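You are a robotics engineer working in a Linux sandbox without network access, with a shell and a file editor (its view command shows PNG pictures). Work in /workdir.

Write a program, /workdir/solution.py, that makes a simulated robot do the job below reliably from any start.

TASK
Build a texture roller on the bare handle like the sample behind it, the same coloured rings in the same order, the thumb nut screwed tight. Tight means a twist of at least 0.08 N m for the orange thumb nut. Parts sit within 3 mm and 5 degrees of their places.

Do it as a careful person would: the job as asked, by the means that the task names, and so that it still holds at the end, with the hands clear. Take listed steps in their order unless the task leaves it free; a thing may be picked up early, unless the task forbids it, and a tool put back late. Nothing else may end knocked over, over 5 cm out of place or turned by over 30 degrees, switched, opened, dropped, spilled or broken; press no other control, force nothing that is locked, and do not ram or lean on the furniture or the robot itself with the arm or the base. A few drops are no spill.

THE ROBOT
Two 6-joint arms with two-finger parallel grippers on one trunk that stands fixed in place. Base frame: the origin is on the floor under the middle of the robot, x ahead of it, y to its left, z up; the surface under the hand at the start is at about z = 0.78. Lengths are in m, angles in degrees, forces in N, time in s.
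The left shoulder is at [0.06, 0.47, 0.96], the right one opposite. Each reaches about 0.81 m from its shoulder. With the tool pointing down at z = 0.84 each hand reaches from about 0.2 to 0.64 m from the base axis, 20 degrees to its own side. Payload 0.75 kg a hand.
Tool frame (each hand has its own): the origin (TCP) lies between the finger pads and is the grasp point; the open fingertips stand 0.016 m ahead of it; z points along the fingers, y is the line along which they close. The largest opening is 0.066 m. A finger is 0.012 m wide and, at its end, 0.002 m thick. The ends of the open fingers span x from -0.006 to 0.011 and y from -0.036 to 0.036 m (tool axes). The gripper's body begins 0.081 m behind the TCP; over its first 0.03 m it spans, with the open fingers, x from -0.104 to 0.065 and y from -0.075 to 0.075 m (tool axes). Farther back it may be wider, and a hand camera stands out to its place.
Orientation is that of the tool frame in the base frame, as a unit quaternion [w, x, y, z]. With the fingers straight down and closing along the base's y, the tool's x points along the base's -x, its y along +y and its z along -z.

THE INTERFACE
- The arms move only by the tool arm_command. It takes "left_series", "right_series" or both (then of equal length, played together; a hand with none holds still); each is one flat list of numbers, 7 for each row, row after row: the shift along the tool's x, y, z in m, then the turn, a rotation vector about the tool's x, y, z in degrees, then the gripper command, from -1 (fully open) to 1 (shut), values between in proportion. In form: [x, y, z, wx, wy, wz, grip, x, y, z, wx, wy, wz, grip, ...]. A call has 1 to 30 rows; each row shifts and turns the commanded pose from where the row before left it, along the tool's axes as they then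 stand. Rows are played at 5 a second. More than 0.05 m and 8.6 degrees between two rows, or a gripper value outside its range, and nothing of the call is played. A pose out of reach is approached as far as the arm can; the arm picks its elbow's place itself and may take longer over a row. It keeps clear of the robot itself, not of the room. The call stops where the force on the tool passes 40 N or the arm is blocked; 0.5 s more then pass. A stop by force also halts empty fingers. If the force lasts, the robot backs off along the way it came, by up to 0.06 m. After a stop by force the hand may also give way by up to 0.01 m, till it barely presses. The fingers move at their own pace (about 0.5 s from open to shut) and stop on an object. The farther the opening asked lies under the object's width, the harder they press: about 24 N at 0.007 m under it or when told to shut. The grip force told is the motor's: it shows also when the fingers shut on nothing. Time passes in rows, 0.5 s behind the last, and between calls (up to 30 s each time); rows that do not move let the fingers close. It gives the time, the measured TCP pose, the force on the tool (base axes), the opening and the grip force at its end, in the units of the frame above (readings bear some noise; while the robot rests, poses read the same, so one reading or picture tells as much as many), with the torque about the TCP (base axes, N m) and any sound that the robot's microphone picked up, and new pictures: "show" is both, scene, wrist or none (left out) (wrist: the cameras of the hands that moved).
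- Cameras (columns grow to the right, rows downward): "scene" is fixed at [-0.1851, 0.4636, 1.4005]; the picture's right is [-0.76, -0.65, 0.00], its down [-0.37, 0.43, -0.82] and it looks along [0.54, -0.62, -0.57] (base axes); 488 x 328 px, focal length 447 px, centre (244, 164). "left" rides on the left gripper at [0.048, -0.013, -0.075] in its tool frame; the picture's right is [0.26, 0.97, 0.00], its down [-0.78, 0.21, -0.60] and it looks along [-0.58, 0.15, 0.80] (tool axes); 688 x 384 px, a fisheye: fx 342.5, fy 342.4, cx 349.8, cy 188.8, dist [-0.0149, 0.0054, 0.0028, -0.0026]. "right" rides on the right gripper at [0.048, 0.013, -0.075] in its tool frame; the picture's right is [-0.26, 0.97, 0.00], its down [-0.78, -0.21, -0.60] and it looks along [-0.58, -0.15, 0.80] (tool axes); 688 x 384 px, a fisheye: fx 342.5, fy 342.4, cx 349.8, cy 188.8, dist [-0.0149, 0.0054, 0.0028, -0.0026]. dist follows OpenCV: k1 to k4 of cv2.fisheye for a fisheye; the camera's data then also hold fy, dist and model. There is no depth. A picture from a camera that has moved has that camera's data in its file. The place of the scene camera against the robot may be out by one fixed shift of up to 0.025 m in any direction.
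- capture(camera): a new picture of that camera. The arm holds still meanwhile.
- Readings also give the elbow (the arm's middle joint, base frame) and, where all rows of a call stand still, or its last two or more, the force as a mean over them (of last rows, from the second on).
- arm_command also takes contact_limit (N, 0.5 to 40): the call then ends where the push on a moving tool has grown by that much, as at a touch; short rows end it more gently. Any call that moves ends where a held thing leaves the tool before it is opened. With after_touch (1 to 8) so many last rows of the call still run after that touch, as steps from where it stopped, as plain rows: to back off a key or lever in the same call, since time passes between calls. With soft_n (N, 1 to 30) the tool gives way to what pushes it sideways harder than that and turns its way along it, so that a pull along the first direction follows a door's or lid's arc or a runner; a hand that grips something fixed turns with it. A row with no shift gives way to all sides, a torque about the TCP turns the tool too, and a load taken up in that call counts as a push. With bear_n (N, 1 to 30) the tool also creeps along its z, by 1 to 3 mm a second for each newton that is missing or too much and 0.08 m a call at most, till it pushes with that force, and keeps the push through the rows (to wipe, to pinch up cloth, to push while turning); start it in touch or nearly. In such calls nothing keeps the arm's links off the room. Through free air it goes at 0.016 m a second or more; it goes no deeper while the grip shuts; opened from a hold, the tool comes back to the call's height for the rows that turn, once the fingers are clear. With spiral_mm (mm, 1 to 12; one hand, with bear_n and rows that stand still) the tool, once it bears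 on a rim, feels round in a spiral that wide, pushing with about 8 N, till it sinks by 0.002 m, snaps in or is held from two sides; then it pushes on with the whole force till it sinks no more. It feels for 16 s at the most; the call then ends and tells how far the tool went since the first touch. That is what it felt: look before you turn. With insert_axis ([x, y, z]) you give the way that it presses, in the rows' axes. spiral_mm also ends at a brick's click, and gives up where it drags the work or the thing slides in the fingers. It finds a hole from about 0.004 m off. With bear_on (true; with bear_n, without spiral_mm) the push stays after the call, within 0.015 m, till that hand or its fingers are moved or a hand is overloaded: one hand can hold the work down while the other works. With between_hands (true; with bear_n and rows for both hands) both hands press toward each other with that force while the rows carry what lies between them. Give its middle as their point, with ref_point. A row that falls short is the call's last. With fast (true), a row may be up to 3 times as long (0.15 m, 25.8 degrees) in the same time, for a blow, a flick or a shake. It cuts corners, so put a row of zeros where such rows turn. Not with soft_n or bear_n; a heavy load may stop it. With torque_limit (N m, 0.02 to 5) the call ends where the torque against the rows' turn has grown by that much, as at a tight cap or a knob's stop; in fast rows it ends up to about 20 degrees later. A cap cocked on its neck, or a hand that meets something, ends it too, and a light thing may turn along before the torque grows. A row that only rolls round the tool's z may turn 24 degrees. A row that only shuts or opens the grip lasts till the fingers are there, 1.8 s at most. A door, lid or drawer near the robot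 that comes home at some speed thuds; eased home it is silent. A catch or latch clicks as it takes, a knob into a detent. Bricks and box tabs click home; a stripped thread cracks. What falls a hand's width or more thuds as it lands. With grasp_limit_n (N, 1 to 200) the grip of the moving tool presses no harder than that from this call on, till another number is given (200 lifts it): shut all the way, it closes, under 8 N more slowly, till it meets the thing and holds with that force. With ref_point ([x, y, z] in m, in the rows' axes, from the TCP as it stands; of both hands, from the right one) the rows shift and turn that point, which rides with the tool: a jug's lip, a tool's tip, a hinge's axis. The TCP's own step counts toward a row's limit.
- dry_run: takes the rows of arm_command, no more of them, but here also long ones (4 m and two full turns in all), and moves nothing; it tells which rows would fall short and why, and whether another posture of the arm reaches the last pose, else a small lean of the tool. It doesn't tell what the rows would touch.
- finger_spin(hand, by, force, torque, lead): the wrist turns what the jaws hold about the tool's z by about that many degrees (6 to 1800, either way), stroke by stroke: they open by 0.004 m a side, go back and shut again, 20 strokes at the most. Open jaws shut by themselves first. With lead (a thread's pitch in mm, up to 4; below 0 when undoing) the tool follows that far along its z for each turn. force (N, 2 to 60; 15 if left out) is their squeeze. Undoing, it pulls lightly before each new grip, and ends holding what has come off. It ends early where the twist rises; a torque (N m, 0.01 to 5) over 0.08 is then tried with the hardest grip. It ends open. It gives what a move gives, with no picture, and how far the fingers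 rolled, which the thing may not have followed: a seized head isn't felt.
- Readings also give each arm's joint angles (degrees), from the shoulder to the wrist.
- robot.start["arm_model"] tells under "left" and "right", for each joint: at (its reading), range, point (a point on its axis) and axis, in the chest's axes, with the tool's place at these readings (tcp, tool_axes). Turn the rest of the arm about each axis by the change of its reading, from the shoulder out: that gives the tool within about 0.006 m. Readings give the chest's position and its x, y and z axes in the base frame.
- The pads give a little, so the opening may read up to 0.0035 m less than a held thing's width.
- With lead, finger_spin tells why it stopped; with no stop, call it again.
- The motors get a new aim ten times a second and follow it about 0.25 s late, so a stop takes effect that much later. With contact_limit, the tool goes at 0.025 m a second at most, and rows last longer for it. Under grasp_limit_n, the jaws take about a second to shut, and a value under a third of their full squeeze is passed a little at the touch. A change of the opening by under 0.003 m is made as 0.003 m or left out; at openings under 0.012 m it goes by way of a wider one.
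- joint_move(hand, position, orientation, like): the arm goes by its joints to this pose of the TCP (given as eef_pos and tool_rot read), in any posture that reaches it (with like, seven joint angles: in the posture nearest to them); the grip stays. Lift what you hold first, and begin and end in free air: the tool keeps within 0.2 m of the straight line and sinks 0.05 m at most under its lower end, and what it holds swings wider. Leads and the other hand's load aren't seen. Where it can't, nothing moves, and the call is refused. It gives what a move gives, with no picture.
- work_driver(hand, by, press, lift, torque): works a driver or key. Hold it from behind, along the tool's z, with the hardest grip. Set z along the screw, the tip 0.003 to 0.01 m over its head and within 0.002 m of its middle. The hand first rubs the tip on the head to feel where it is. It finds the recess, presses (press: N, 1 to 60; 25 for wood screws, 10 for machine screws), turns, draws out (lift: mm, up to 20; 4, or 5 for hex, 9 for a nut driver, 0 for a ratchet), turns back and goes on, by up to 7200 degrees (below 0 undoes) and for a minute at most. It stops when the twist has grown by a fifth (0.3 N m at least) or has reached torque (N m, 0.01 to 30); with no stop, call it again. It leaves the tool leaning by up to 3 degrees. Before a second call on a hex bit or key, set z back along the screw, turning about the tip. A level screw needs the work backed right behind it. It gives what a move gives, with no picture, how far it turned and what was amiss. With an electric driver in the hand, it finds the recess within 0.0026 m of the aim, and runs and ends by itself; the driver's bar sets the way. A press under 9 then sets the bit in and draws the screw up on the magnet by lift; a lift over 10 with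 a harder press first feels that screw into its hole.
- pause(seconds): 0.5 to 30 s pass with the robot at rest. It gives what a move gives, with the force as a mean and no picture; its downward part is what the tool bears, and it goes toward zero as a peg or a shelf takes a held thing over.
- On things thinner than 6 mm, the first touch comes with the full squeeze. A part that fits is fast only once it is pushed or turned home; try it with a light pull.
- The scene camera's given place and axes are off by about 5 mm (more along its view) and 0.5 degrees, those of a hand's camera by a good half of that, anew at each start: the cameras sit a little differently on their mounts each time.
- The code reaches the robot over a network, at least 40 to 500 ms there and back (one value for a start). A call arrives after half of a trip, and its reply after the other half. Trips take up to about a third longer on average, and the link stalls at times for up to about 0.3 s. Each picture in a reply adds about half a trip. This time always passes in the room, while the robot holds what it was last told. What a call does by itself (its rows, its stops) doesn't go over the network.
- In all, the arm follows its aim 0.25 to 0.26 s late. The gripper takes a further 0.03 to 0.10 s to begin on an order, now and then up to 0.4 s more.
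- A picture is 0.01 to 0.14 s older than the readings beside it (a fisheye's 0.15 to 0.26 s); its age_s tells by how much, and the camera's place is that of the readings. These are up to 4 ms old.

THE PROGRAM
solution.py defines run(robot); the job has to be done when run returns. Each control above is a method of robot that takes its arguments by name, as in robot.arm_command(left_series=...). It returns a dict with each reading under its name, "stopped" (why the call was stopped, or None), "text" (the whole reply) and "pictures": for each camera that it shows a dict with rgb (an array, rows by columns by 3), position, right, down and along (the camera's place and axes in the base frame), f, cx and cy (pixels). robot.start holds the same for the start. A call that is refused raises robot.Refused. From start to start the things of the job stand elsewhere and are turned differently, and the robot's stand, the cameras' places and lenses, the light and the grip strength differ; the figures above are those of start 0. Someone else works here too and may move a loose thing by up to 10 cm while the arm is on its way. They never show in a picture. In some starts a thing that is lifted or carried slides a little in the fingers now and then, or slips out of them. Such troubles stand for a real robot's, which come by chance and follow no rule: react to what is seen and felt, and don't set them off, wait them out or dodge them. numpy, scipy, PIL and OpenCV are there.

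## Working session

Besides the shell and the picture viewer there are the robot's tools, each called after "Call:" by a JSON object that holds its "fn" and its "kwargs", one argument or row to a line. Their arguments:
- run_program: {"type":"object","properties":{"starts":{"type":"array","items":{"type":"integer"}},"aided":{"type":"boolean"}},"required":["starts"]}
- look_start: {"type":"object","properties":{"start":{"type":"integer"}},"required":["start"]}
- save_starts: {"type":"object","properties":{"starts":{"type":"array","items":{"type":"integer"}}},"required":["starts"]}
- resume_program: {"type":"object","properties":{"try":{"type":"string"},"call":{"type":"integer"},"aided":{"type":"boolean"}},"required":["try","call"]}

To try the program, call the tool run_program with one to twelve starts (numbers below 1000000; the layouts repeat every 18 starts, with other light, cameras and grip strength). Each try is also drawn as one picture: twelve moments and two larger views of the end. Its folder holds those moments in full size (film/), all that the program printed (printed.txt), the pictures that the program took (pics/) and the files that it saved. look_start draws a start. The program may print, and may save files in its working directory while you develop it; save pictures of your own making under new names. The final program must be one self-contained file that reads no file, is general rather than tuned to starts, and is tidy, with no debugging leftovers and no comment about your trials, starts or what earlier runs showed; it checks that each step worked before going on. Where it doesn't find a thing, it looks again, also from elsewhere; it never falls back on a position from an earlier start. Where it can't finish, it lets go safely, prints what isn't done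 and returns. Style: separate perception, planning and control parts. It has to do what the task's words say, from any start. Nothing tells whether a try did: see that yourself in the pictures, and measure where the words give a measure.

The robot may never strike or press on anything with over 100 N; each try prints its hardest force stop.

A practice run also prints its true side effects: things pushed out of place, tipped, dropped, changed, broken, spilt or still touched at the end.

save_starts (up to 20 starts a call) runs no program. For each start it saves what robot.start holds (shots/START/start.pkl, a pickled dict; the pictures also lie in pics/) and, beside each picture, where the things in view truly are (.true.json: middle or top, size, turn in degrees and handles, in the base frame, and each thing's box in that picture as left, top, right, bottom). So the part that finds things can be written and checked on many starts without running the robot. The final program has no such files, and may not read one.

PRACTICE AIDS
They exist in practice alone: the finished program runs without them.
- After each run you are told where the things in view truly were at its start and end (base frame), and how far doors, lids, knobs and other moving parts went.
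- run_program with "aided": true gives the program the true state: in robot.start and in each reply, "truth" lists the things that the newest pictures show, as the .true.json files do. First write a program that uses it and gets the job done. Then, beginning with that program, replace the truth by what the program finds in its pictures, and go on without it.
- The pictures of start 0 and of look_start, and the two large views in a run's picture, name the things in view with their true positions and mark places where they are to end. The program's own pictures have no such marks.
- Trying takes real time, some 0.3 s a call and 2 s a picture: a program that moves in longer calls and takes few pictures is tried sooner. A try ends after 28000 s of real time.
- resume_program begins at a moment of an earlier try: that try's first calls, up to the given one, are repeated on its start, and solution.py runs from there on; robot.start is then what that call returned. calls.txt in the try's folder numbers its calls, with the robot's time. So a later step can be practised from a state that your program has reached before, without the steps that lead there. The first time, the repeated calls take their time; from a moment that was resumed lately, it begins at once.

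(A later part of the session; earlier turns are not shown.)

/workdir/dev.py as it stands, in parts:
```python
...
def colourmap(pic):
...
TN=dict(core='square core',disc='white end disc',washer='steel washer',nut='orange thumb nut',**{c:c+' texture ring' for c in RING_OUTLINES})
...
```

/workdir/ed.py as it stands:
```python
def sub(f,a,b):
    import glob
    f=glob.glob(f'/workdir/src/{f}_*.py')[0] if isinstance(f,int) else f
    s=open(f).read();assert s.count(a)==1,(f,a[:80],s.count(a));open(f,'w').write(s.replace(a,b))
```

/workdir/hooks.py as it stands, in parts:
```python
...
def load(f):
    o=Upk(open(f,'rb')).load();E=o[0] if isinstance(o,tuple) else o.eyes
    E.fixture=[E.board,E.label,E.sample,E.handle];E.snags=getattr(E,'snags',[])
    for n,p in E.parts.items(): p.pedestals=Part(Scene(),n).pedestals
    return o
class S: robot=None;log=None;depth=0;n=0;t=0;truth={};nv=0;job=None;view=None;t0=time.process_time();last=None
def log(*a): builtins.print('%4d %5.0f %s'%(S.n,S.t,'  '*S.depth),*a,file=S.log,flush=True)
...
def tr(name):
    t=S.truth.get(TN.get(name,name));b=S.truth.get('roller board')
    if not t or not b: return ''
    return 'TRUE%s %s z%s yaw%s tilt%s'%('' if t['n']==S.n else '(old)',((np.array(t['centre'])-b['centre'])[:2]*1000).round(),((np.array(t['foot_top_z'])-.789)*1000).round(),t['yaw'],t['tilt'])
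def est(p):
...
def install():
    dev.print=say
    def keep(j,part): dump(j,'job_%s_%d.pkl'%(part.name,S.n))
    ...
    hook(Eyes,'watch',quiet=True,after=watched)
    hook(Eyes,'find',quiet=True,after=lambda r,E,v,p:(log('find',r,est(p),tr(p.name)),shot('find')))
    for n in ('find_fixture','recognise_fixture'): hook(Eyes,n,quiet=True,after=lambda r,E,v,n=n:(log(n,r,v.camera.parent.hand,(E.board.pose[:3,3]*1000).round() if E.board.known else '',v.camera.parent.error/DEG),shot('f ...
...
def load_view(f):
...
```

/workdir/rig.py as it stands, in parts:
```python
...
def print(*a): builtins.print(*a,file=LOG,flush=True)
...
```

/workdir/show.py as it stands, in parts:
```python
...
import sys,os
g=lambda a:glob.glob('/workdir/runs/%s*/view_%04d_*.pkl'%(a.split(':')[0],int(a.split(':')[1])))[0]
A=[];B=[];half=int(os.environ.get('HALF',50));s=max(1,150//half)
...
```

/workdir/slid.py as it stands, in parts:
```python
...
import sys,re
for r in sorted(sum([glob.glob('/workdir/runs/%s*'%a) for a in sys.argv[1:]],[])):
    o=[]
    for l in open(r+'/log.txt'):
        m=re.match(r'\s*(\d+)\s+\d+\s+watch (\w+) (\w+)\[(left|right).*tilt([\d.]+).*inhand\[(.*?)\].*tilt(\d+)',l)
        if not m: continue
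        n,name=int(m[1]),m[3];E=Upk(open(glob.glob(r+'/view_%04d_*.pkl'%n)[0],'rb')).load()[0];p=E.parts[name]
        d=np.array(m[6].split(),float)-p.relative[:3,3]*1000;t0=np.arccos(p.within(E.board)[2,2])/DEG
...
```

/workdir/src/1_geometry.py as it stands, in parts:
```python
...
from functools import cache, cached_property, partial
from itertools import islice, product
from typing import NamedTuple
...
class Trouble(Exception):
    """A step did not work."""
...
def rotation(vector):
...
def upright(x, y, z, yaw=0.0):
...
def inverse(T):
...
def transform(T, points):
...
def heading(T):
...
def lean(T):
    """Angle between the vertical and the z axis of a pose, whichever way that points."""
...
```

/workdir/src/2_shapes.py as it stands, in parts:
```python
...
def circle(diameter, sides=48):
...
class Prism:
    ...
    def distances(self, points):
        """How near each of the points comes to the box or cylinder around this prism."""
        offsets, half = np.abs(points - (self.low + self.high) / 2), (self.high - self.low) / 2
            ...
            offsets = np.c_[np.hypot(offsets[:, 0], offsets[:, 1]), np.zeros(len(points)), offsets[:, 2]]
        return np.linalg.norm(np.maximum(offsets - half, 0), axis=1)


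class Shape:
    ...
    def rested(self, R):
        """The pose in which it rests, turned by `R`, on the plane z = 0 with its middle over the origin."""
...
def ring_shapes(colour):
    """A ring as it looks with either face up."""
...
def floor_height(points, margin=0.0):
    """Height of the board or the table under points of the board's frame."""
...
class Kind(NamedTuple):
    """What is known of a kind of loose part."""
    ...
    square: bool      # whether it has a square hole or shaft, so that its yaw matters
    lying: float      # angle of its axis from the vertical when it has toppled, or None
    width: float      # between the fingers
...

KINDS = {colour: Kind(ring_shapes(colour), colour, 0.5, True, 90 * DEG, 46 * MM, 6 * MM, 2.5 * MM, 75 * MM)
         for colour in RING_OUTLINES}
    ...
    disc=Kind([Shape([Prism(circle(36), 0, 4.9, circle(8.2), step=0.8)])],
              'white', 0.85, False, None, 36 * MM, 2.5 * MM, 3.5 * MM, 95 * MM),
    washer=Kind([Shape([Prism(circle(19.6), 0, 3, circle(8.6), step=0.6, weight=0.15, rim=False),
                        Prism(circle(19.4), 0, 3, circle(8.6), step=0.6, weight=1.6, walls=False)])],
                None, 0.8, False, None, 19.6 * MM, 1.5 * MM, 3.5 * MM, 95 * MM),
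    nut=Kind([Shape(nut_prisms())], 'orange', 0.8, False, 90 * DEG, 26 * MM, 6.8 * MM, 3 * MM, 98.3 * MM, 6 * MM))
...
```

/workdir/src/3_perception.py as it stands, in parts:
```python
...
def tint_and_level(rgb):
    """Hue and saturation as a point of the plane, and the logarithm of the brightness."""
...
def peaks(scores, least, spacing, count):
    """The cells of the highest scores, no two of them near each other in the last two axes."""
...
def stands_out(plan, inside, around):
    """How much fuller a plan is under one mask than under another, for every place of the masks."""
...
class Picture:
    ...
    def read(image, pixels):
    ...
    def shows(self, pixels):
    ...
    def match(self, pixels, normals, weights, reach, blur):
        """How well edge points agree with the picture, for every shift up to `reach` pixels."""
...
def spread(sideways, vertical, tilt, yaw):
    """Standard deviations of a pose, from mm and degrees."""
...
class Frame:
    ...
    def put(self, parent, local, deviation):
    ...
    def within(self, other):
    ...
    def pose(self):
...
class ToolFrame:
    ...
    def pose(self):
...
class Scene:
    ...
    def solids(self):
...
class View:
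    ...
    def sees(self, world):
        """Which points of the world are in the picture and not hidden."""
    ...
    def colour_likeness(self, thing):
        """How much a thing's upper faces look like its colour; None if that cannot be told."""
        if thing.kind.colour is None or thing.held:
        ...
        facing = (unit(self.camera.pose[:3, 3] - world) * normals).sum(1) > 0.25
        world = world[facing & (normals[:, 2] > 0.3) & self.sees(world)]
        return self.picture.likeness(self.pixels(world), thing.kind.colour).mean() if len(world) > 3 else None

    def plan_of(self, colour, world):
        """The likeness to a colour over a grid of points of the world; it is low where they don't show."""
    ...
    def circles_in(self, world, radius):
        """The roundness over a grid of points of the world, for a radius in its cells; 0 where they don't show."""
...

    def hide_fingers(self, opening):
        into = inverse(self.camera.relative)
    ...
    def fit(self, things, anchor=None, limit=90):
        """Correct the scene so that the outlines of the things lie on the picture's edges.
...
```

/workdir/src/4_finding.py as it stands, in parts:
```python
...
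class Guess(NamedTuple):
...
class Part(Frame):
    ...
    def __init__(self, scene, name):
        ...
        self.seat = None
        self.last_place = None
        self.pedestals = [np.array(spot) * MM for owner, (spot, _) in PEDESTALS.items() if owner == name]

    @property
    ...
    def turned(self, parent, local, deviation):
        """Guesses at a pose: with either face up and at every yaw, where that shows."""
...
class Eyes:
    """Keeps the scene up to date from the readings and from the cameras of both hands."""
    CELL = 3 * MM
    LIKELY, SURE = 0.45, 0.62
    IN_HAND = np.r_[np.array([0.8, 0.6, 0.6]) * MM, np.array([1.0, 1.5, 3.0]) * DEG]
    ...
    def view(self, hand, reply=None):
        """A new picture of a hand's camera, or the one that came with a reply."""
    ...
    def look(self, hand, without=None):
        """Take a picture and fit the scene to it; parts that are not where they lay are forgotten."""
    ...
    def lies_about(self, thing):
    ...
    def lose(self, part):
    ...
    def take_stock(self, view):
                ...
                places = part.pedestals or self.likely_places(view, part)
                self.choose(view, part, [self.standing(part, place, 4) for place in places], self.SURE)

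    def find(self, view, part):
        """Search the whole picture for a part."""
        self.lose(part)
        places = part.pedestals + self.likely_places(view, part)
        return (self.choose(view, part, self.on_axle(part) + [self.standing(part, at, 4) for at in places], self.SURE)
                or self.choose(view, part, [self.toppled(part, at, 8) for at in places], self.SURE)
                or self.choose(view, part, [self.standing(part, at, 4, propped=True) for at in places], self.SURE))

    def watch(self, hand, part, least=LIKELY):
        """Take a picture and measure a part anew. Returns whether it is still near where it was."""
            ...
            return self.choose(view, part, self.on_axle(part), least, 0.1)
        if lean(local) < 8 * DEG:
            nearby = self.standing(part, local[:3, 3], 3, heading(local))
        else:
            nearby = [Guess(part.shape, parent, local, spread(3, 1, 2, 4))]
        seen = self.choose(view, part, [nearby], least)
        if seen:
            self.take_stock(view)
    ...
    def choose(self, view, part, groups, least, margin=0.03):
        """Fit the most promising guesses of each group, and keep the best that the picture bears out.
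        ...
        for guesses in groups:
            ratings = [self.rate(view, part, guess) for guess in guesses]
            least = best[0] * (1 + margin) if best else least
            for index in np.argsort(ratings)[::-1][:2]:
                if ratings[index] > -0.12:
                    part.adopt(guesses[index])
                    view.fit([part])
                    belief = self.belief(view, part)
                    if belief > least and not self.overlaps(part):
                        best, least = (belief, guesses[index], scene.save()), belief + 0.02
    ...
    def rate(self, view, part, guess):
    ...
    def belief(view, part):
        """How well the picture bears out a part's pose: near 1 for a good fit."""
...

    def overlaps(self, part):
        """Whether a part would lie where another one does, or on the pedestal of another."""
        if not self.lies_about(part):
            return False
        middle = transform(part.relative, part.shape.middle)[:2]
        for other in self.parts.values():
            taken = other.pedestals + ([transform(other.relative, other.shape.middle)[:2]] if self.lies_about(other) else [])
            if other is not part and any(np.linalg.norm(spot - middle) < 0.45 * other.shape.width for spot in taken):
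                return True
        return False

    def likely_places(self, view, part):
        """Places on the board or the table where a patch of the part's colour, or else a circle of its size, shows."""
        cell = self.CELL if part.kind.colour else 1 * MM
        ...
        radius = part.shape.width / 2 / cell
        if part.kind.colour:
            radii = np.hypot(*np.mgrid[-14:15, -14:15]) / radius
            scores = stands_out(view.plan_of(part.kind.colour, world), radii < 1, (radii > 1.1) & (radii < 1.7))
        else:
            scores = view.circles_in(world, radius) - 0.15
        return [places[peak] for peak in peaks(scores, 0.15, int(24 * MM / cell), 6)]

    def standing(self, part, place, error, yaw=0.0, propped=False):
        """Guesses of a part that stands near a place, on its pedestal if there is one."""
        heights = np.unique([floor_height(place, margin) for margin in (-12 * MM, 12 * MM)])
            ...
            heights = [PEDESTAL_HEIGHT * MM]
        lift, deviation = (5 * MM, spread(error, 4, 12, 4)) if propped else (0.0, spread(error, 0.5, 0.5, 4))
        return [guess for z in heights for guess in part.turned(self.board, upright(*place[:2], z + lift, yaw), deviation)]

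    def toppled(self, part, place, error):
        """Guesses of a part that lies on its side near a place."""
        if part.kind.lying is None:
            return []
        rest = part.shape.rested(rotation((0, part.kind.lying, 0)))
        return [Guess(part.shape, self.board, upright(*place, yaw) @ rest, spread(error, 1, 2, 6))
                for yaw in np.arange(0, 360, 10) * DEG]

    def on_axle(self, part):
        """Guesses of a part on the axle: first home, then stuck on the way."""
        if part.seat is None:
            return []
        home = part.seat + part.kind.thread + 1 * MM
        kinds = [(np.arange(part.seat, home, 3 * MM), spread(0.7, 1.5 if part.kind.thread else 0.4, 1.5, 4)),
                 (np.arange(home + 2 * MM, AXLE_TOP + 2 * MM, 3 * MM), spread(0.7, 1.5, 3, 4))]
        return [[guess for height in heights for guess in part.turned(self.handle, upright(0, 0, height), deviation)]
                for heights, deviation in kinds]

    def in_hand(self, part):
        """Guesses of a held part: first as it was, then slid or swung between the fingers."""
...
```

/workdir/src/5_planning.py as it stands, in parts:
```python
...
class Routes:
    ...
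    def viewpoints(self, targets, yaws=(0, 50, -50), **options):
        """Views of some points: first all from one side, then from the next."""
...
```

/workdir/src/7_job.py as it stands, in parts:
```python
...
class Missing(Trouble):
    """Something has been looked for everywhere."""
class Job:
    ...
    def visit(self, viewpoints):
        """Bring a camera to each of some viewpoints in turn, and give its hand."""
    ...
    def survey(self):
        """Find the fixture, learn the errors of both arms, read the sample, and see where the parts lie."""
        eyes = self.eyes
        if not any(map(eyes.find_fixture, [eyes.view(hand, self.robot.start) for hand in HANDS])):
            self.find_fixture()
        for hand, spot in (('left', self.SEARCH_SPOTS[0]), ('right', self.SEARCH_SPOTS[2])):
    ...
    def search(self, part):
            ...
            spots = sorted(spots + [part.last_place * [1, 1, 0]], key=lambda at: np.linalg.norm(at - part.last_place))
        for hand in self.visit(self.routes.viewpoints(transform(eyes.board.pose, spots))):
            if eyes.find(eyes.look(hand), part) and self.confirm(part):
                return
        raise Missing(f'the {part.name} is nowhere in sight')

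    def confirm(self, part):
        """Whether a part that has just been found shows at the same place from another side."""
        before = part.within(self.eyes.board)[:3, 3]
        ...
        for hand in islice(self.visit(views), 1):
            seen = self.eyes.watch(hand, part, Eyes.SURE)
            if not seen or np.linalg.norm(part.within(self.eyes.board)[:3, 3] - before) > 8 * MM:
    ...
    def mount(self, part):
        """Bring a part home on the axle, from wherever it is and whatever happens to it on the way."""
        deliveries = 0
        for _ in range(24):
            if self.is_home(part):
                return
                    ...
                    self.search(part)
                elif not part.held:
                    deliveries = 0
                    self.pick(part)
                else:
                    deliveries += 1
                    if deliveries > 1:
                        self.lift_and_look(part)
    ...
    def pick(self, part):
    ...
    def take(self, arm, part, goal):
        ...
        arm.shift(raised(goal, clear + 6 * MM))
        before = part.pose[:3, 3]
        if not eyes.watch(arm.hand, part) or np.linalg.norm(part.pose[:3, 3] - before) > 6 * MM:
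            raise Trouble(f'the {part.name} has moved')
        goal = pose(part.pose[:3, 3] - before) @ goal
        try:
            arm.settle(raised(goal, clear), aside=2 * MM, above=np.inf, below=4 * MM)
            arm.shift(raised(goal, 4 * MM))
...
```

```bash
cd /workdir; export OMP_NUM_THREADS=1; cp -r src src_v2; python - <<'E'
from ed import sub
sub(1,'from itertools import islice, product','from itertools import chain, islice, product')
sub(2,'''        """How near each of the points comes to the box or cylinder around this prism."""''','''        """How near each of the points comes to the box or cylinder around this prism; below 0 within that."""''')
sub(2,'''        return np.linalg.norm(np.maximum(offsets - half, 0), axis=1)
''','''        return np.linalg.norm(np.maximum(offsets - half, 0), axis=1) + np.minimum((offsets - half).max(1), 0)
''')
sub(2,'''    lying: float      # angle of its axis from the vertical when it has toppled, or None''','''    lying: float      # angle of its axis from the vertical when it has toppled''')
sub(2,"Kind(ring_shapes(colour), colour, 0.5, True","Kind(ring_shapes(colour), colour, 0.7, True")
sub(2,"'white', 0.85, False, None, 36 * MM","'white', 0.85, False, 90 * DEG, 36 * MM")
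sub(2,"None, 0.8, False, None, 19.6 * MM","None, 0.8, False, 90 * DEG, 19.6 * MM")
sub(4,'''        self.last_place = None
''','''        self.last_place = None
        self.ruled_out = []   # places where it has seemed to be, and could not be taken
''')
sub(4,"LIKELY, SURE = 0.45, 0.62","LIKELY, SURE, PLAIN = 0.45, 0.66, 0.8")
sub(4,'''    def find(self, view, part):
        """Search the whole picture for a part."""
        self.lose(part)
        places = part.pedestals + self.likely_places(view, part)
        return (self.choose(view, part, self.on_axle(part) + [self.standing(part, at, 4) for at in places], self.SURE)
                or self.choose(view, part, [self.toppled(part, at, 8) for at in places], self.SURE)
                or self.choose(view, part, [self.standing(part, at, 4, propped=True) for at in places], self.SURE))
''','''    def find(self, view, part, least):
        """Search the whole picture for a part, in any attitude."""
        self.lose(part)
        places = part.pedestals + self.likely_places(view, part)
        about = (guesses(part, at) for guesses, at in product((self.standing, self.toppled, self.propped), places))
        return self.choose(view, part, chain(self.on_axle(part), about), least, 0.1)
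''')
sub(4,"[self.standing(part, place, 4) for place in places], self.SURE)","[self.standing(part, place) for place in places], self.SURE)")
sub(4,'''        if lean(local) < 8 * DEG:
            nearby = self.standing(part, local[:3, 3], 3, heading(local))
        else:
            nearby = [Guess(part.shape, parent, local, spread(3, 1, 2, 4))]
        seen = self.choose(view, part, [nearby], least)
''','''        groups = [self.standing(part, local[:3, 3], heading(local))] if lean(local) < 30 * DEG else []
        seen = self.choose(view, part, groups + self.rocked(part), least, 0.2)
''')
sub(4,'''            ratings = [self.rate(view, part, guess) for guess in guesses]
            least = best[0] * (1 + margin) if best else least
''','''            least = best[0] * (1 + margin) if best else least
            if least > 1.05:
                break
            ratings = [self.rate(view, part, guess) for guess in guesses]
''')
sub(4,"not self.overlaps(part)","self.can_be_there(part)")
sub(4,'''    def overlaps(self, part):
        """Whether a part would lie where another one does, or on the pedestal of another."""
        if not self.lies_about(part):
            return False
        middle = transform(part.relative, part.shape.middle)[:2]
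        for other in self.parts.values():
            taken = other.pedestals + ([transform(other.relative, other.shape.middle)[:2]] if self.lies_about(other) else [])
            if other is not part and any(np.linalg.norm(spot - middle) < 0.45 * other.shape.width for spot in taken):
                return True
        return False
''','''    def can_be_there(self, part):
        """A part that lies about is neither within another thing, nor on the pedestal of another part."""
        if not self.lies_about(part):
            return True
        middle, points = (transform(part.relative, each) for each in (part.shape.middle, part.shape.points))
        barred = part.ruled_out + [spot for other in self.parts.values() if other is not part for spot in other.pedestals]
        if any(np.linalg.norm(spot[:2] - middle[:2]) < 7 * MM for spot in barred):
            return False
        gaps = [prism.distances(transform(self.board.within(other), points))
                for other in self.scene.solids() if other is not part for prism in other.shape.prisms]
        return np.min(gaps + [points[:, 2] - floor_height(points, -3 * MM)]) > -2.5 * MM
''')
sub(4,'''        """Places on the board or the table where a patch of the part's colour, or else a circle of its size, shows."""''','''        """Places on the board or the table where the part's colour shows; for steel, a circle or a blemish."""''')
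sub(4,'''        if part.kind.colour:
            radii = np.hypot(*np.mgrid[-14:15, -14:15]) / radius
            scores = stands_out(view.plan_of(part.kind.colour, world), radii < 1, (radii > 1.1) & (radii < 1.7))
        else:
            scores = view.circles_in(world, radius) - 0.15
        return [places[peak] for peak in peaks(scores, 0.15, int(24 * MM / cell), 6)]

    def standing(self, part, place, error, yaw=0.0, propped=False):
''','''        radii = np.hypot(*np.mgrid[-17:18, -17:18]) / radius
        patch, around = radii < 1, (radii > 1.1) & (radii < 1.7)
        if part.kind.colour:
            scores = [stands_out(view.plan_of(part.kind.colour, world), patch, around)]
        else:
            scores = [view.circles_in(world, radius) - 0.15, view.blemishes_in(world, patch, around)]
        return [places[peak] for each in scores for peak in peaks(each, 0.15, int(24 * MM / cell), 6)]

    def standing(self, part, place, yaw=0.0):
''')
sub(4,'''        lift, deviation = (5 * MM, spread(error, 4, 12, 4)) if propped else (0.0, spread(error, 0.5, 0.5, 4))
        return [guess for z in heights for guess in part.turned(self.board, upright(*place[:2], z + lift, yaw), deviation)]

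    def toppled(self, part, place, error):
        """Guesses of a part that lies on its side near a place."""
        if part.kind.lying is None:
            return []
        rest = part.shape.rested(rotation((0, part.kind.lying, 0)))
        return [Guess(part.shape, self.board, upright(*place, yaw) @ rest, spread(error, 1, 2, 6))
                for yaw in np.arange(0, 360, 10) * DEG]
''','''        return [guess for z in heights
                for guess in part.turned(self.board, upright(*place[:2], z, yaw), spread(3.5, 0.5, 0.5, 4))]

    def toppled(self, part, place):
        """Guesses of a part that lies on its side near a place."""
        rest = part.shape.rested(rotation((0, part.kind.lying, 0)))
        return [Guess(part.shape, self.board, upright(*place[:2], floor_height(place), yaw) @ rest, spread(8, 1, 2, 6))
                for yaw in np.arange(0, 360, 10) * DEG]

    def propped(self, part, place):
        """Guesses of a part that leans on something low near a place, or lies on top of it."""
        return [guess for lift in (5 * MM, 13 * MM) for guess in part.turned(
            self.board, upright(*place[:2], floor_height(place) + lift), spread(7, 3, 10, 4))]

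    def rocked(self, part):
        """Guesses of a part that is not flat on the floor: first about as it was, then leaning otherwise."""
        local, middle = part.relative, pose(part.shape.middle)
        tilts = [[np.zeros(3)], np.c_[circle(2, 8), np.zeros(8)] * 18 * DEG]
        return [[Guess(part.shape, self.board, local @ middle @ pose(R=rotation(tilt)) @ inverse(middle), spread(3, 3, 6, 4))
                 for tilt in group] for group in tilts]
''')
sub(3,'''    def hide_fingers(self, opening):''','''    def blemishes_in(self, world, patch, around):
        """How much a patch differs in brightness from the bare wood around it, over a grid of points of the world."""
        pixels = self.pixels(world)
        level = tint_and_level(self.picture.read(self.picture.soft, pixels))[1]
        unlike = np.minimum(np.abs(level - cv2.blur(level, patch.shape)) * 4, 1)
        plan = stands_out(unlike, patch, around)
        high = plan > 0.1
        plan[high] *= self.sees(world[high])
        return plan

    def hide_fingers(self, opening):''')
sub(7,'''        eyes = self.eyes
        spots = list(self.SEARCH_SPOTS)
''','''        """Look round from several sides: first for what is plain to see, at last also for the doubtful."""
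        eyes = self.eyes
        spots = list(self.SEARCH_SPOTS)
''')
sub(7,'''        for hand in self.visit(self.routes.viewpoints(transform(eyes.board.pose, spots))):
            if eyes.find(eyes.look(hand), part) and self.confirm(part):
                return
        raise Missing(f'the {part.name} is nowhere in sight')

    def confirm(self, part):
''','''        for yaw, least in ((0, Eyes.PLAIN), (50, Eyes.PLAIN), (-50, Eyes.SURE), (0, Eyes.SURE)):
            for hand in self.visit(self.routes.viewpoints(transform(eyes.board.pose, spots), [yaw])):
                if eyes.find(eyes.look(hand), part, least) and self.confirm(part, least):
                    return
            if least == Eyes.SURE:
                part.ruled_out.clear()
        raise Missing(f'the {part.name} is nowhere in sight')

    def confirm(self, part, least):
''')
sub(7,"self.eyes.watch(hand, part, Eyes.SURE)","self.eyes.watch(hand, part, least)")
sub(7,'''        deliveries = 0
        for _ in range(24):
''','''        picks = deliveries = 0
        for _ in range(30):
''')
sub(7,'''                elif not part.held:
                    deliveries = 0
                    self.pick(part)
                else:
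                    deliveries += 1
''','''                elif picks == 3 and not part.held:
                    picks = 0
                    self.eyes.lose(part)
                    part.ruled_out.append(part.last_place)
                elif not part.held:
                    picks, deliveries = picks + 1, 0
                    self.pick(part)
                else:
                    picks, deliveries = 0, deliveries + 1
''')
sub(7,'''        before = part.pose[:3, 3]
        if not eyes.watch(arm.hand, part) or np.linalg.norm(part.pose[:3, 3] - before) > 6 * MM:
            raise Trouble(f'the {part.name} has moved')
        goal = pose(part.pose[:3, 3] - before) @ goal
''','''        before = part.pose
        change = (part.pose - before)[:3] if eyes.watch(arm.hand, part) else np.ones((3, 4))
        if np.linalg.norm(change[:, 3]) > 6 * MM or np.linalg.norm(change[:, 2]) > 10 * DEG:
            raise Trouble(f'the {part.name} has moved')
        goal = pose(change[:, 3]) @ goal
''')
E
sed -i "s/after=lambda r,E,v,p:(log('find',r,est(p),tr(p.name))/after=lambda r,E,v,p,l:(log('find',r,est(p),'b%.2f'%(E.belief(v,p) if r else 0),tr(p.name))/; s/for n,p in E.parts.items(): p.pedestals=Part(Scene(),n).pedestals/for n,p in E.parts.items(): p.pedestals=Part(Scene(),n).pedestals;p.ruled_out=getattr(p,'ruled_out',[])/" hooks.py
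cat > t22.py <<'E'
"""replay finds"""
from hooks import *
import sys,re,os
only=os.environ.get('ONLY','');least=float(os.environ.get('LEAST',.6));cap=int(os.environ.get('CAP',99))
for r in sorted(sum([glob.glob('/workdir/runs/%s*'%a) for a in sys.argv[1:]],[])):
    cnt={}
    for l in open(r+'/log.txt'):
        m=re.match(r'\s*(\d+)\s+\d+\s+find (\w+) (\w+)(\S*)',l)
        if not m or not re.search(only,m[3]): continue
        cnt[m[3]]=cnt.get(m[3],0)+1
        if cnt[m[3]]>cap: continue
        n,name=int(m[1]),m[3];E,h,v=load_view(glob.glob(r+'/view_%04d_*.pkl'%n)[0]);p=E.parts[name];t0=time.time()
        E.look(h);ok=E.find(v,p,least);t=S.truth.get(TN.get(name,name))
        print(r[-2:],n,re.sub(' +',' ',est(p)+(' b%.2f'%E.belief(v,p) if ok else '')+' '+tr(name)).replace('[board]','').replace('(old)','' if t and t['n']==n else '(old)'),'%.0fs'%(time.time()-t0))
E
(CAP=8 python t22.py 026_start77 026_start78 026_start80 025 024 > /tmp/a.txt 2>&1 & CAP=8 python t22.py 026_start79 026_start81 026_start82 > /tmp/b.txt 2>&1; wait); cat /tmp/a.txt /tmp/b.txt
```

```text
52 286 nut unknown TRUE [ 67. -338.] z[-9. 5.] yaw-51.0 tilt0 1s
52 290 nut unknown TRUE [ 67. -338.] z[-9. 5.] yaw-51.0 tilt0 1s
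53 25 core [19.5 20.2] z0.1 yaw-2 tilt0.1 b0.95 TRUE [19. 20.] z[ 0. 65.] yaw-91.0 tilt0 7s
53 214 black [ 19.6 199.5] z0.1 yaw6 tilt0.0 b0.85 TRUE [ 19. 199.] z[ 0. 12.] yaw-84.0 tilt0 4s
60 92 yellow [50. 93.5] z0.1 yaw1 tilt0.1 b0.80 TRUE [50. 93.] z[ 0. 12.] yaw-89.0 tilt0 5s
66 17 core unknown TRUE [ -76. -334.] z[-19. 27.] yaw-88.0 tilt100 6s
66 19 core [-108.7 287.4] z8.9 yaw-170 tilt100.4 b0.75 TRUE [ -76. -334.] z[-19. 27.] yaw-88.0 tilt100 7s
66 24 core [ -76.4 -334.7] z10.1 yaw91 tilt99.3 b1.01 TRUE [ -76. -334.] z[-19. 27.] yaw-88.0 tilt100 2s
66 41 core [-101.2 -337.3] z10.3 yaw106 tilt99.6 b0.97 TRUE [-101. -337.] z[-19. 27.] yaw-170.0 tilt100 2s
66 17 core unknown TRUE [ -76. -334.] z[-19. 27.] yaw-88.0 tilt100 6s
66 19 core [-108.9 287.6] z8.9 yaw-168 tilt101.0 b0.71 TRUE [ -76. -334.] z[-19. 27.] yaw-88.0 tilt100 7s
66 24 core [ -76.1 -334.6] z10.0 yaw91 tilt99.3 b0.99 TRUE [ -76. -334.] z[-19. 27.] yaw-88.0 tilt100 2s
67 21 core unknown TRUE [-115. -142.] z[ 0. 65.] yaw92.0 tilt0 7s
67 23 core unknown TRUE [-115. -142.] z[ 0. 65.] yaw92.0 tilt0 6s
67 26 core unknown TRUE [-115. -142.] z[ 0. 65.] yaw92.0 tilt0 4s
67 28 core [ 169.9 -272. ] z9.2 yaw-150 tilt100.8 b0.61 TRUE [-115. -142.] z[ 0. 65.] yaw92.0 tilt0 4s
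67 30 core [-114.6 -143.1] z-0.0 yaw1 tilt0.2 b0.99 TRUE [-115. -142.] z[ 0. 65.] yaw92.0 tilt0 3s
68 364 nut unknown TRUE [ -36. -268.] z[ 0. 14.] yaw-127.0 tilt0 2s
68 366 nut unknown TRUE [ -36. -268.] z[ 0. 14.] yaw-127.0 tilt0 2s
68 368 nut [ -33.4 -267.9] z0.1 yaw-0 tilt0.1 b1.02 TRUE [ -36. -268.] z[ 0. 14.] yaw-127.0 tilt0 1s
69 181 green [-57.2 100.8] z-0.0 yaw9 tilt0.1 b0.79 TRUE [-57. 100.] z[ 0. 12.] yaw-81.0 tilt0 4s
70 17 core unknown TRUE [-115. -218.] z[ 0. 65.] yaw116.0 tilt0 6s
70 19 core [ 34.1 -65.7] z18.3 yaw-88 tilt100.1 b0.67 TRUE [-115. -218.] z[ 0. 65.] yaw116.0 tilt0 6s
70 24 core unknown TRUE [-115. -218.] z[ 0. 65.] yaw116.0 tilt0 5s
70 26 core [ 172.4 -273.8] z9.3 yaw-135 tilt99.7 b0.61 TRUE [-115. -218.] z[ 0. 65.] yaw116.0 tilt0 5s
70 28 core [-114.5 -218.7] z0.0 yaw26 tilt0.3 b0.99 TRUE [-115. -218.] z[ 0. 65.] yaw116.0 tilt0 3s
72 17 core unknown TRUE [-102. -121.] z[ 0. 65.] yaw-45.0 tilt0 5s
72 20 core [-101.6 -121.9] z0.1 yaw-45 tilt0.2 b0.95 TRUE [-102. -121.] z[ 0. 65.] yaw-45.0 tilt0 7s
74 17 core unknown TRUE [-103. -16.] z[ 0. 65.] yaw31.0 tilt0 7s
74 20 core unknown TRUE [-103. -16.] z[ 0. 65.] yaw31.0 tilt0 7s
74 22 core unknown TRUE [-103. -16.] z[ 0. 65.] yaw31.0 tilt0 5s
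74 24 core unknown TRUE [-103. -16.] z[ 0. 65.] yaw31.0 tilt0 5s
74 26 core [-102.9 -15.3] z0.1 yaw31 tilt0.3 b1.07 TRUE [-103. -16.] z[ 0. 65.] yaw31.0 tilt0 3s
74 133 red [ 19.5 210.4] z-0.0 yaw0 tilt0.0 b0.71 TRUE [ 19. 210.] z[ 0. 12.] yaw-90.0 tilt0 8s
75 16 core unknown TRUE [-108. 45.] z[ 0. 65.] yaw41.0 tilt0 6s
75 19 core unknown TRUE [-108. 45.] z[ 0. 65.] yaw41.0 tilt0 6s
75 21 core unknown TRUE [-108. 45.] z[ 0. 65.] yaw41.0 tilt0 4s
75 23 core [ 174.6 -269.7] z9.4 yaw-133 tilt99.9 b0.61 TRUE [-108. 45.] z[ 0. 65.] yaw41.0 tilt0 5s
75 25 core [-107.7 45.8] z0.2 yaw-48 tilt0.3 b0.89 TRUE [-108. 45.] z[ 0. 65.] yaw41.0 tilt0 6s
75 126 red [-27.9 214.2] z0.0 yaw-6 tilt0.1 b0.77 TRUE [-28. 214.] z[ 0. 12.] yaw-96.0 tilt0 6s
84 17 core unknown TRUE [ -76. -334.] z[-19. 27.] yaw-88.0 tilt100 5s
84 19 core [-108.6 287.2] z9.0 yaw-169 tilt100.0 b0.72 TRUE [ -76. -334.] z[-19. 27.] yaw-88.0 tilt100 7s
84 24 core [ -76.1 -334.8] z10.2 yaw87 tilt99.8 b1.03 TRUE [ -76. -334.] z[-19. 27.] yaw-88.0 tilt100 2s
77 116 yellow [ 56.1 102.4] z-0.0 yaw-11 tilt0.0 b0.85 TRUE [ 56. 102.] z[ 0. 12.] yaw-101.0 tilt0 3s
77 150 yellow [ 51.3 101.1] z-0.1 yaw-23 tilt0.2 b0.87 TRUE [ 51. 101.] z[ 0. 12.] yaw-101.0 tilt0 4s
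77 272 black [ 10. 133.5] z13.2 yaw-23 tilt0.6 b1.01 TRUE [ 10. 133.] z[12. 24.] yaw-113.0 tilt0 4s
77 276 black [ 9.9 133.6] z13.2 yaw-23 tilt0.6 b0.96 TRUE [ 10. 133.] z[12. 24.] yaw-113.0 tilt0 4s
77 280 black unknown TRUE [ 10. 133.] z[12. 24.] yaw-113.0 tilt0 5s
77 284 black unknown TRUE [ 10. 133.] z[12. 24.] yaw-113.0 tilt0 3s
77 286 black unknown TRUE [ 10. 133.] z[12. 24.] yaw-113.0 tilt0 3s
77 288 black unknown TRUE [ 10. 133.] z[12. 24.] yaw-113.0 tilt0 2s
77 291 black [ 9.8 133. ] z14.3 yaw-23 tilt0.7 b1.02 TRUE [ 10. 133.] z[12. 24.] yaw-113.0 tilt0 2s
77 293 black [ 9.9 133.2] z14.0 yaw-23 tilt0.7 b0.98 TRUE [ 10. 133.] z[12. 24.] yaw-113.0 tilt0 2s
78 94 yellow [ 77. 147.9] z-0.0 yaw-0 tilt0.1 b0.82 TRUE [ 77. 148.] z[ 0. 12.] yaw-90.0 tilt0 4s
78 211 black [ 73.9 228.1] z0.1 yaw0 tilt0.1 b0.97 TRUE [ 74. 228.] z[ 0. 12.] yaw-90.0 tilt0 1s
78 267 disc [ 23.5 -254.4] z-0.1 yaw-0 tilt0.0 b1.03 TRUE [ 23. -254.] z[0. 5.] yaw-88.0 tilt0 0s
78 321 washer [ -57.2 -191.1] z-0.0 yaw-0 tilt0.0 b0.99 TRUE [ -58. -190.] z[0. 3.] yaw31.0 tilt180 1s
78 374 nut [ 9.8 -298.6] z-8.9 yaw0 tilt0.1 b0.98 TRUE [ 8. -298.] z[-9. 5.] yaw-25.0 tilt0 0s
80 17 core unknown TRUE [-101. -40.] z[ 0. 65.] yaw-105.0 tilt0 6s
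80 19 core [-156.3 281.9] z9.3 yaw-169 tilt99.9 b0.62 TRUE [-101. -40.] z[ 0. 65.] yaw-105.0 tilt0 7s
80 24 core unknown TRUE [-101. -40.] z[ 0. 65.] yaw-105.0 tilt0 4s
80 26 core [ 172. -274.9] z9.3 yaw-134 tilt99.9 b0.66 TRUE [-101. -40.] z[ 0. 65.] yaw-105.0 tilt0 5s
80 30 core [-100.6 -39.2] z0.1 yaw-14 tilt0.3 b1.01 TRUE [-101. -40.] z[ 0. 65.] yaw-105.0 tilt0 2s
80 116 yellow [ 73.4 149.5] z0.0 yaw-0 tilt0.1 b0.79 TRUE [ 73. 149.] z[ 0. 12.] yaw-90.0 tilt0 4s
80 233 black [ 60.9 204.2] z-0.2 yaw-8 tilt0.1 b0.93 TRUE [ 61. 204.] z[ 0. 12.] yaw-98.0 tilt0 4s
80 283 disc [ -94.3 -116. ] z-0.2 yaw0 tilt0.0 b1.04 TRUE [ -95. -116.] z[0. 5.] yaw-73.0 tilt0 0s
80 332 washer [ -45.1 -138.8] z0.0 yaw0 tilt0.0 b1.08 TRUE [ -45. -138.] z[0. 3.] yaw-84.0 tilt0 1s
80 374 nut unknown TRUE [ -28. -250.] z[ 0. 14.] yaw47.0 tilt0 0s
80 376 nut unknown TRUE [ -28. -250.] z[ 0. 14.] yaw47.0 tilt0 0s
80 378 nut [-144.1 -452.8] z3.5 yaw-172 tilt90.6 b0.71 TRUE [ -28. -250.] z[ 0. 14.] yaw47.0 tilt0 1s
80 382 nut [ -19.3 -244.4] z12.5 yaw160 tilt90.0 b0.80 TRUE [ -28. -250.] z[ 0. 14.] yaw47.0 tilt0 1s
80 399 nut unknown TRUE [ -30. -253.] z[ 0. 14.] yaw45.0 tilt0 0s
80 401 nut unknown TRUE [ -30. -253.] z[ 0. 14.] yaw45.0 tilt0 0s
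80 403 nut unknown TRUE [ -30. -253.] z[ 0. 14.] yaw45.0 tilt0 1s
80 405 nut [ -28.6 -253.2] z-0.0 yaw0 tilt0.0 b0.93 TRUE [ -30. -253.] z[ 0. 14.] yaw45.0 tilt0 1s
79 216 black [ 73.6 229.3] z0.1 yaw-0 tilt0.1 b0.99 TRUE [ 73. 229.] z[ 0. 12.] yaw-90.0 tilt0 1s
79 265 disc [ 28.5 -181.2] z-0.2 yaw0 tilt0.1 b0.96 TRUE [ 27. -181.] z[0. 5.] yaw-43.0 tilt0 0s
79 335 washer [ -86.8 -172.2] z9.8 yaw-98 tilt90.5 b0.81 TRUE [ -93. -178.] z[ 0. 20.] yaw0.0 tilt90 5s
79 339 washer [-136. -102.9] z0.8 yaw1 tilt91.0 b0.91 TRUE [ -93. -178.] z[ 0. 20.] yaw0.0 tilt90 4s
79 343 washer [ 70. -271.5] z0.8 yaw90 tilt89.4 b0.89 TRUE [ -93. -178.] z[ 0. 20.] yaw0.0 tilt90 5s
79 347 washer [ 46.1 -82.2] z9.8 yaw-8 tilt89.9 b0.82 TRUE [ -93. -178.] z[ 0. 20.] yaw0.0 tilt90 5s
79 413 washer [39.4 -0.2] z9.8 yaw-90 tilt93.9 b0.92 TRUE [ -93. -178.] z[ 0. 20.] yaw0.0 tilt90 5s
81 95 yellow [ 74.5 149.3] z-0.1 yaw0 tilt0.1 b0.77 TRUE [ 74. 149.] z[ 0. 12.] yaw-90.0 tilt0 5s
81 223 black [ 74. 228.1] z-0.1 yaw-0 tilt0.1 b0.88 TRUE [ 74. 228.] z[ 0. 12.] yaw-90.0 tilt0 4s
81 274 disc [ 19.8 -152.1] z-0.2 yaw-0 tilt0.0 b1.00 TRUE [ 19. -152.] z[0. 5.] yaw-85.0 tilt0 0s
81 331 washer [ -65.3 -195.8] z0.1 yaw0 tilt0.0 b0.96 TRUE [ -66. -195.] z[0. 3.] yaw20.0 tilt180 1s
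81 386 nut unknown TRUE [ 47. -314.] z[-9. 5.] yaw111.0 tilt0 1s
81 388 nut [ 48.3 -314.2] z-8.9 yaw0 tilt0.0 b0.71 TRUE [ 47. -314.] z[-9. 5.] yaw111.0 tilt0 1s
82 101 yellow [15.6 96.2] z-0.1 yaw-30 tilt0.2 b0.86 TRUE [15. 96.] z[ 0. 12.] yaw-120.0 tilt0 6s
82 252 black [ -0.8 102.8] z0.0 yaw-42 tilt0.2 b0.98 TRUE [ -1. 102.] z[ 0. 12.] yaw-132.0 tilt0 3s
82 312 disc [ 38. -236.8] z7.7 yaw0 tilt0.1 b1.03 TRUE [ 37. -237.] z[-2. 20.] yaw-82.0 tilt23 0s
82 346 disc [ -26.2 -285.5] z-5.7 yaw0 tilt15.3 b0.97 TRUE [ -27. -284.] z[-10. 7.] yaw100.0 tilt16 3s
82 401 washer [ -44.4 -109.2] z12.1 yaw-0 tilt3.0 b1.13 TRUE [ -46. -109.] z[14. 17.] yaw-62.0 tilt0 5s
```

```bash
cd /workdir; export OMP_NUM_THREADS=1; python - <<'E'
from ed import sub
sub(2,"colour, 0.7, True","colour, 0.6, True")
sub(2,"None, 0.8, False, 90 * DEG, 19.6 * MM","None, 0.8, False, None, 19.6 * MM")
sub(2,'''    lying: float      # angle of its axis from the vertical when it has toppled''','''    lying: float      # angle of its axis from the vertical when it has toppled, or None''')
s=open('src/3_perception.py').read();a=s.index('    def blemishes_in');b=s.index('    def hide_fingers');open('src/3_perception.py','w').write(s[:a]+s[b:])
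sub(3,'''        """How much a thing's upper faces look like its colour; None if that cannot be told."""''','''        """How much a thing's surface looks like its colour; None if that cannot be told."""''')
sub(3,'''        world = world[facing & (normals[:, 2] > 0.3) & self.sees(world)]
''','''        if thing.kind.colour == 'white':
            facing &= normals[:, 2] > 0.3   # white walls take on the colour of the wood
        world = world[facing & self.sees(world)]
''')
sub(4,"""the part's colour shows; for steel, a circle or a blemish.""","""a patch of the part's colour, or else a circle of its size, shows.""")
sub(4,'''        radii = np.hypot(*np.mgrid[-17:18, -17:18]) / radius
        patch, around = radii < 1, (radii > 1.1) & (radii < 1.7)
        if part.kind.colour:
            scores = [stands_out(view.plan_of(part.kind.colour, world), patch, around)]
        else:
            scores = [view.circles_in(world, radius) - 0.15, view.blemishes_in(world, patch, around)]
        return [places[peak] for each in scores for peak in peaks(each, 0.15, int(24 * MM / cell), 6)]
''','''        if part.kind.colour:
            radii = np.hypot(*np.mgrid[-14:15, -14:15]) / radius
            scores = stands_out(view.plan_of(part.kind.colour, world), radii < 1, (radii > 1.1) & (radii < 1.7))
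        else:
            scores = view.circles_in(world, radius) - 0.15
        return [places[peak] for peak in peaks(scores, 0.15, int(24 * MM / cell), 6)]
''')
sub(4,'''        rest = part.shape.rested(rotation((0, part.kind.lying, 0)))
''','''        if part.kind.lying is None:
            return []
        rest = part.shape.rested(rotation((0, part.kind.lying, 0)))
''')
E
cat > t23.py <<'E'
from hooks import *
import sys
ims=[]
for a in sys.argv[2:]:
    f=glob.glob('/workdir/runs/%s*/view_%04d_*.pkl'%(a.split(':')[0],int(a.split(':')[1])))[0]
    E,h,v=load_view(f);p=E.parts[sys.argv[1]];E.look(h);t=S.truth[TN[p.name]];b=S.truth['roller board']
    at=np.r_[(np.array(t['centre'])-b['centre'])[:2],t['foot_top_z'][0]-.789];E.lose(p)
    pl=E.likely_places(v,p);print(a,'nearest place %.0f of %d'%(min([np.linalg.norm((q-at)[:2])*1000 for q in pl]+[999]),len(pl)),end=' ')
    p.put(E.board,upright(*at,np.radians(t['yaw'])),spread(2,.5,.5,4));v.fit([p]);print(est(p),'b%.2f'%E.belief(v,p),'like',v.colour_likeness(p),E.can_be_there(p))
    c=v.pixels(transform(p.pose,p.shape.middle)[None])[0].round().astype(int);H=40
    cut=lambda im:cv2.resize(cv2.copyMakeBorder(im,*[H]*4,0)[c[1]:c[1]+2*H,c[0]:c[0]+2*H],None,fx=3,fy=3,interpolation=cv2.INTER_NEAREST)
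    ims.append(np.vstack([cut(v.picture.rgb[...,::-1].astype(np.uint8)),cut(colourmap(v.picture))]))
    print('   top rgb',v.picture.read(v.picture.balanced,v.pixels(transform(p.pose,UP*p.shape.height)[None])))
cv2.imwrite('v/m.jpg',np.hstack(ims))
E
python t23.py nut 024_start52:286 025_start68:364 025_start68:366 026_start80:374 026_start80:376 026_start81:386 026_start81:388
```

```text
024_start52:286 nearest place 6 of 1 nut[board] [  67.6 -338.1] z-8.9 yaw-51 tilt0.0 b0.78 like 0.44779342 True
   top rgb [[225.11 177.4  126.9 ]]
025_start68:364 nearest place 474 of 5 nut[board] [ -36. -268.] z0.0 yaw-127 tilt0.0 b0.00 like None TrueTraceback (most recent call last):
  File "/workdir/t23.py", line 12, in <module>
    ims.append(np.vstack([cut(v.picture.rgb[...,::-1].astype(np.uint8)),cut(colourmap(v.picture))]))
                          ~~~^^^^^^^^^^^^^^^^^^^^^^^^^^^^^^^^^^^^^^^^^^
  File "/workdir/t23.py", line 11, in <lambda>
    cut=lambda im:cv2.resize(cv2.copyMakeBorder(im,*[H]*4,0)[c[1]:c[1]+2*H,c[0]:c[0]+2*H],None,fx=3,fy=3,interpolation=cv2.INTER_NEAREST)
                  ~~~~~~~~~~^^^^^^^^^^^^^^^^^^^^^^^^^^^^^^^^^^^^^^^^^^^^^^^^^^^^^^^^^^^^^^^^^^^^^^^^^^^^^^^^^^^^^^^^^^^^^^^^^^^^^^^^^^^^^
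cv2.error: OpenCV(4.12.0) /io/opencv/modules/imgproc/src/resize.cpp:4208: error: (-215:Assertion failed) !ssize.empty() in function 'resize'
```

View /workdir/v/m.jpg

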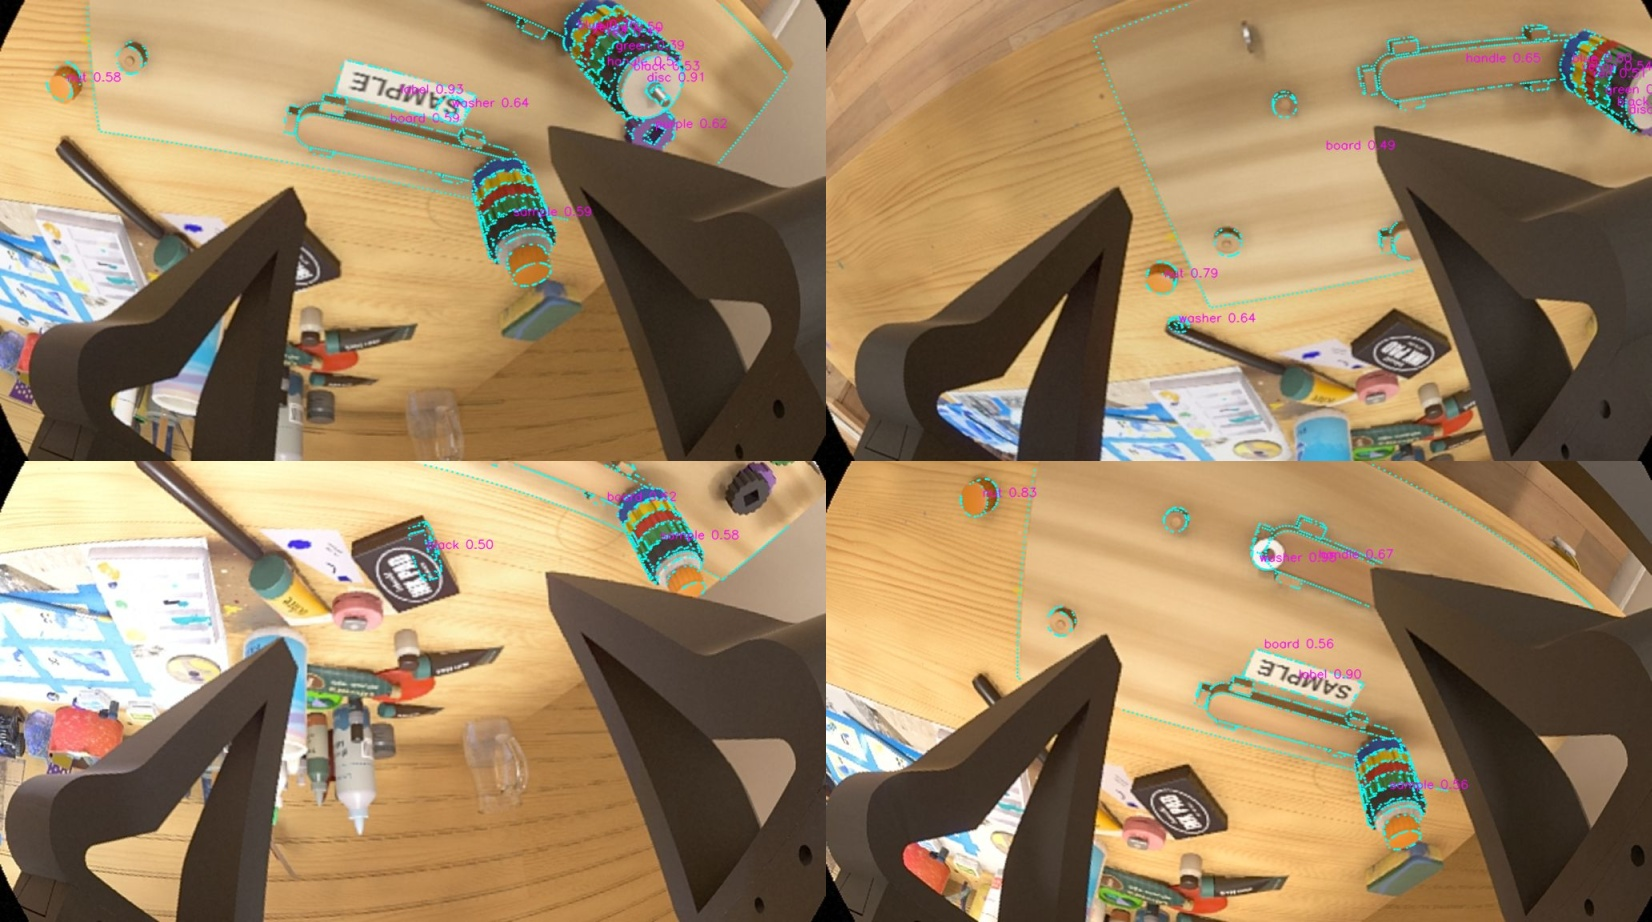

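```bash
cd /workdir; export OMP_NUM_THREADS=1; python t23.py nut 024_start52:286 024_start52:290 026_start80:382 026_start80:399 026_start80:401 026_start81:386 026_start81:388
```

```text
024_start52:286 nearest place 6 of 1 nut[board] [  67.6 -338.1] z-8.9 yaw-51 tilt0.0 b0.78 like 0.44779342 True
   top rgb [[225.11 177.4  126.9 ]]
024_start52:290 nearest place 7 of 1 nut[board] [  67.5 -337.9] z-9.0 yaw-51 tilt0.0 b0.71 like 0.41362175 True
   top rgb [[228.77 185.9  128.29]]
026_start80:382 nearest place 8 of 2 nut[board] [ -26.1 -250.1] z0.0 yaw47 tilt0.0 b0.82 like 0.9241165 TrueTraceback (most recent call last):
  File "/workdir/t23.py", line 12, in <module>
    ims.append(np.vstack([cut(v.picture.rgb[...,::-1].astype(np.uint8)),cut(colourmap(v.picture))]))
                          ~~~^^^^^^^^^^^^^^^^^^^^^^^^^^^^^^^^^^^^^^^^^^
  File "/workdir/t23.py", line 11, in <lambda>
    cut=lambda im:cv2.resize(cv2.copyMakeBorder(im,*[H]*4,0)[c[1]:c[1]+2*H,c[0]:c[0]+2*H],None,fx=3,fy=3,interpolation=cv2.INTER_NEAREST)
                  ~~~~~~~~~~^^^^^^^^^^^^^^^^^^^^^^^^^^^^^^^^^^^^^^^^^^^^^^^^^^^^^^^^^^^^^^^^^^^^^^^^^^^^^^^^^^^^^^^^^^^^^^^^^^^^^^^^^^^^^
cv2.error: OpenCV(4.12.0) /io/opencv/modules/imgproc/src/resize.cpp:4208: error: (-215:Assertion failed) !ssize.empty() in function 'resize'
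```

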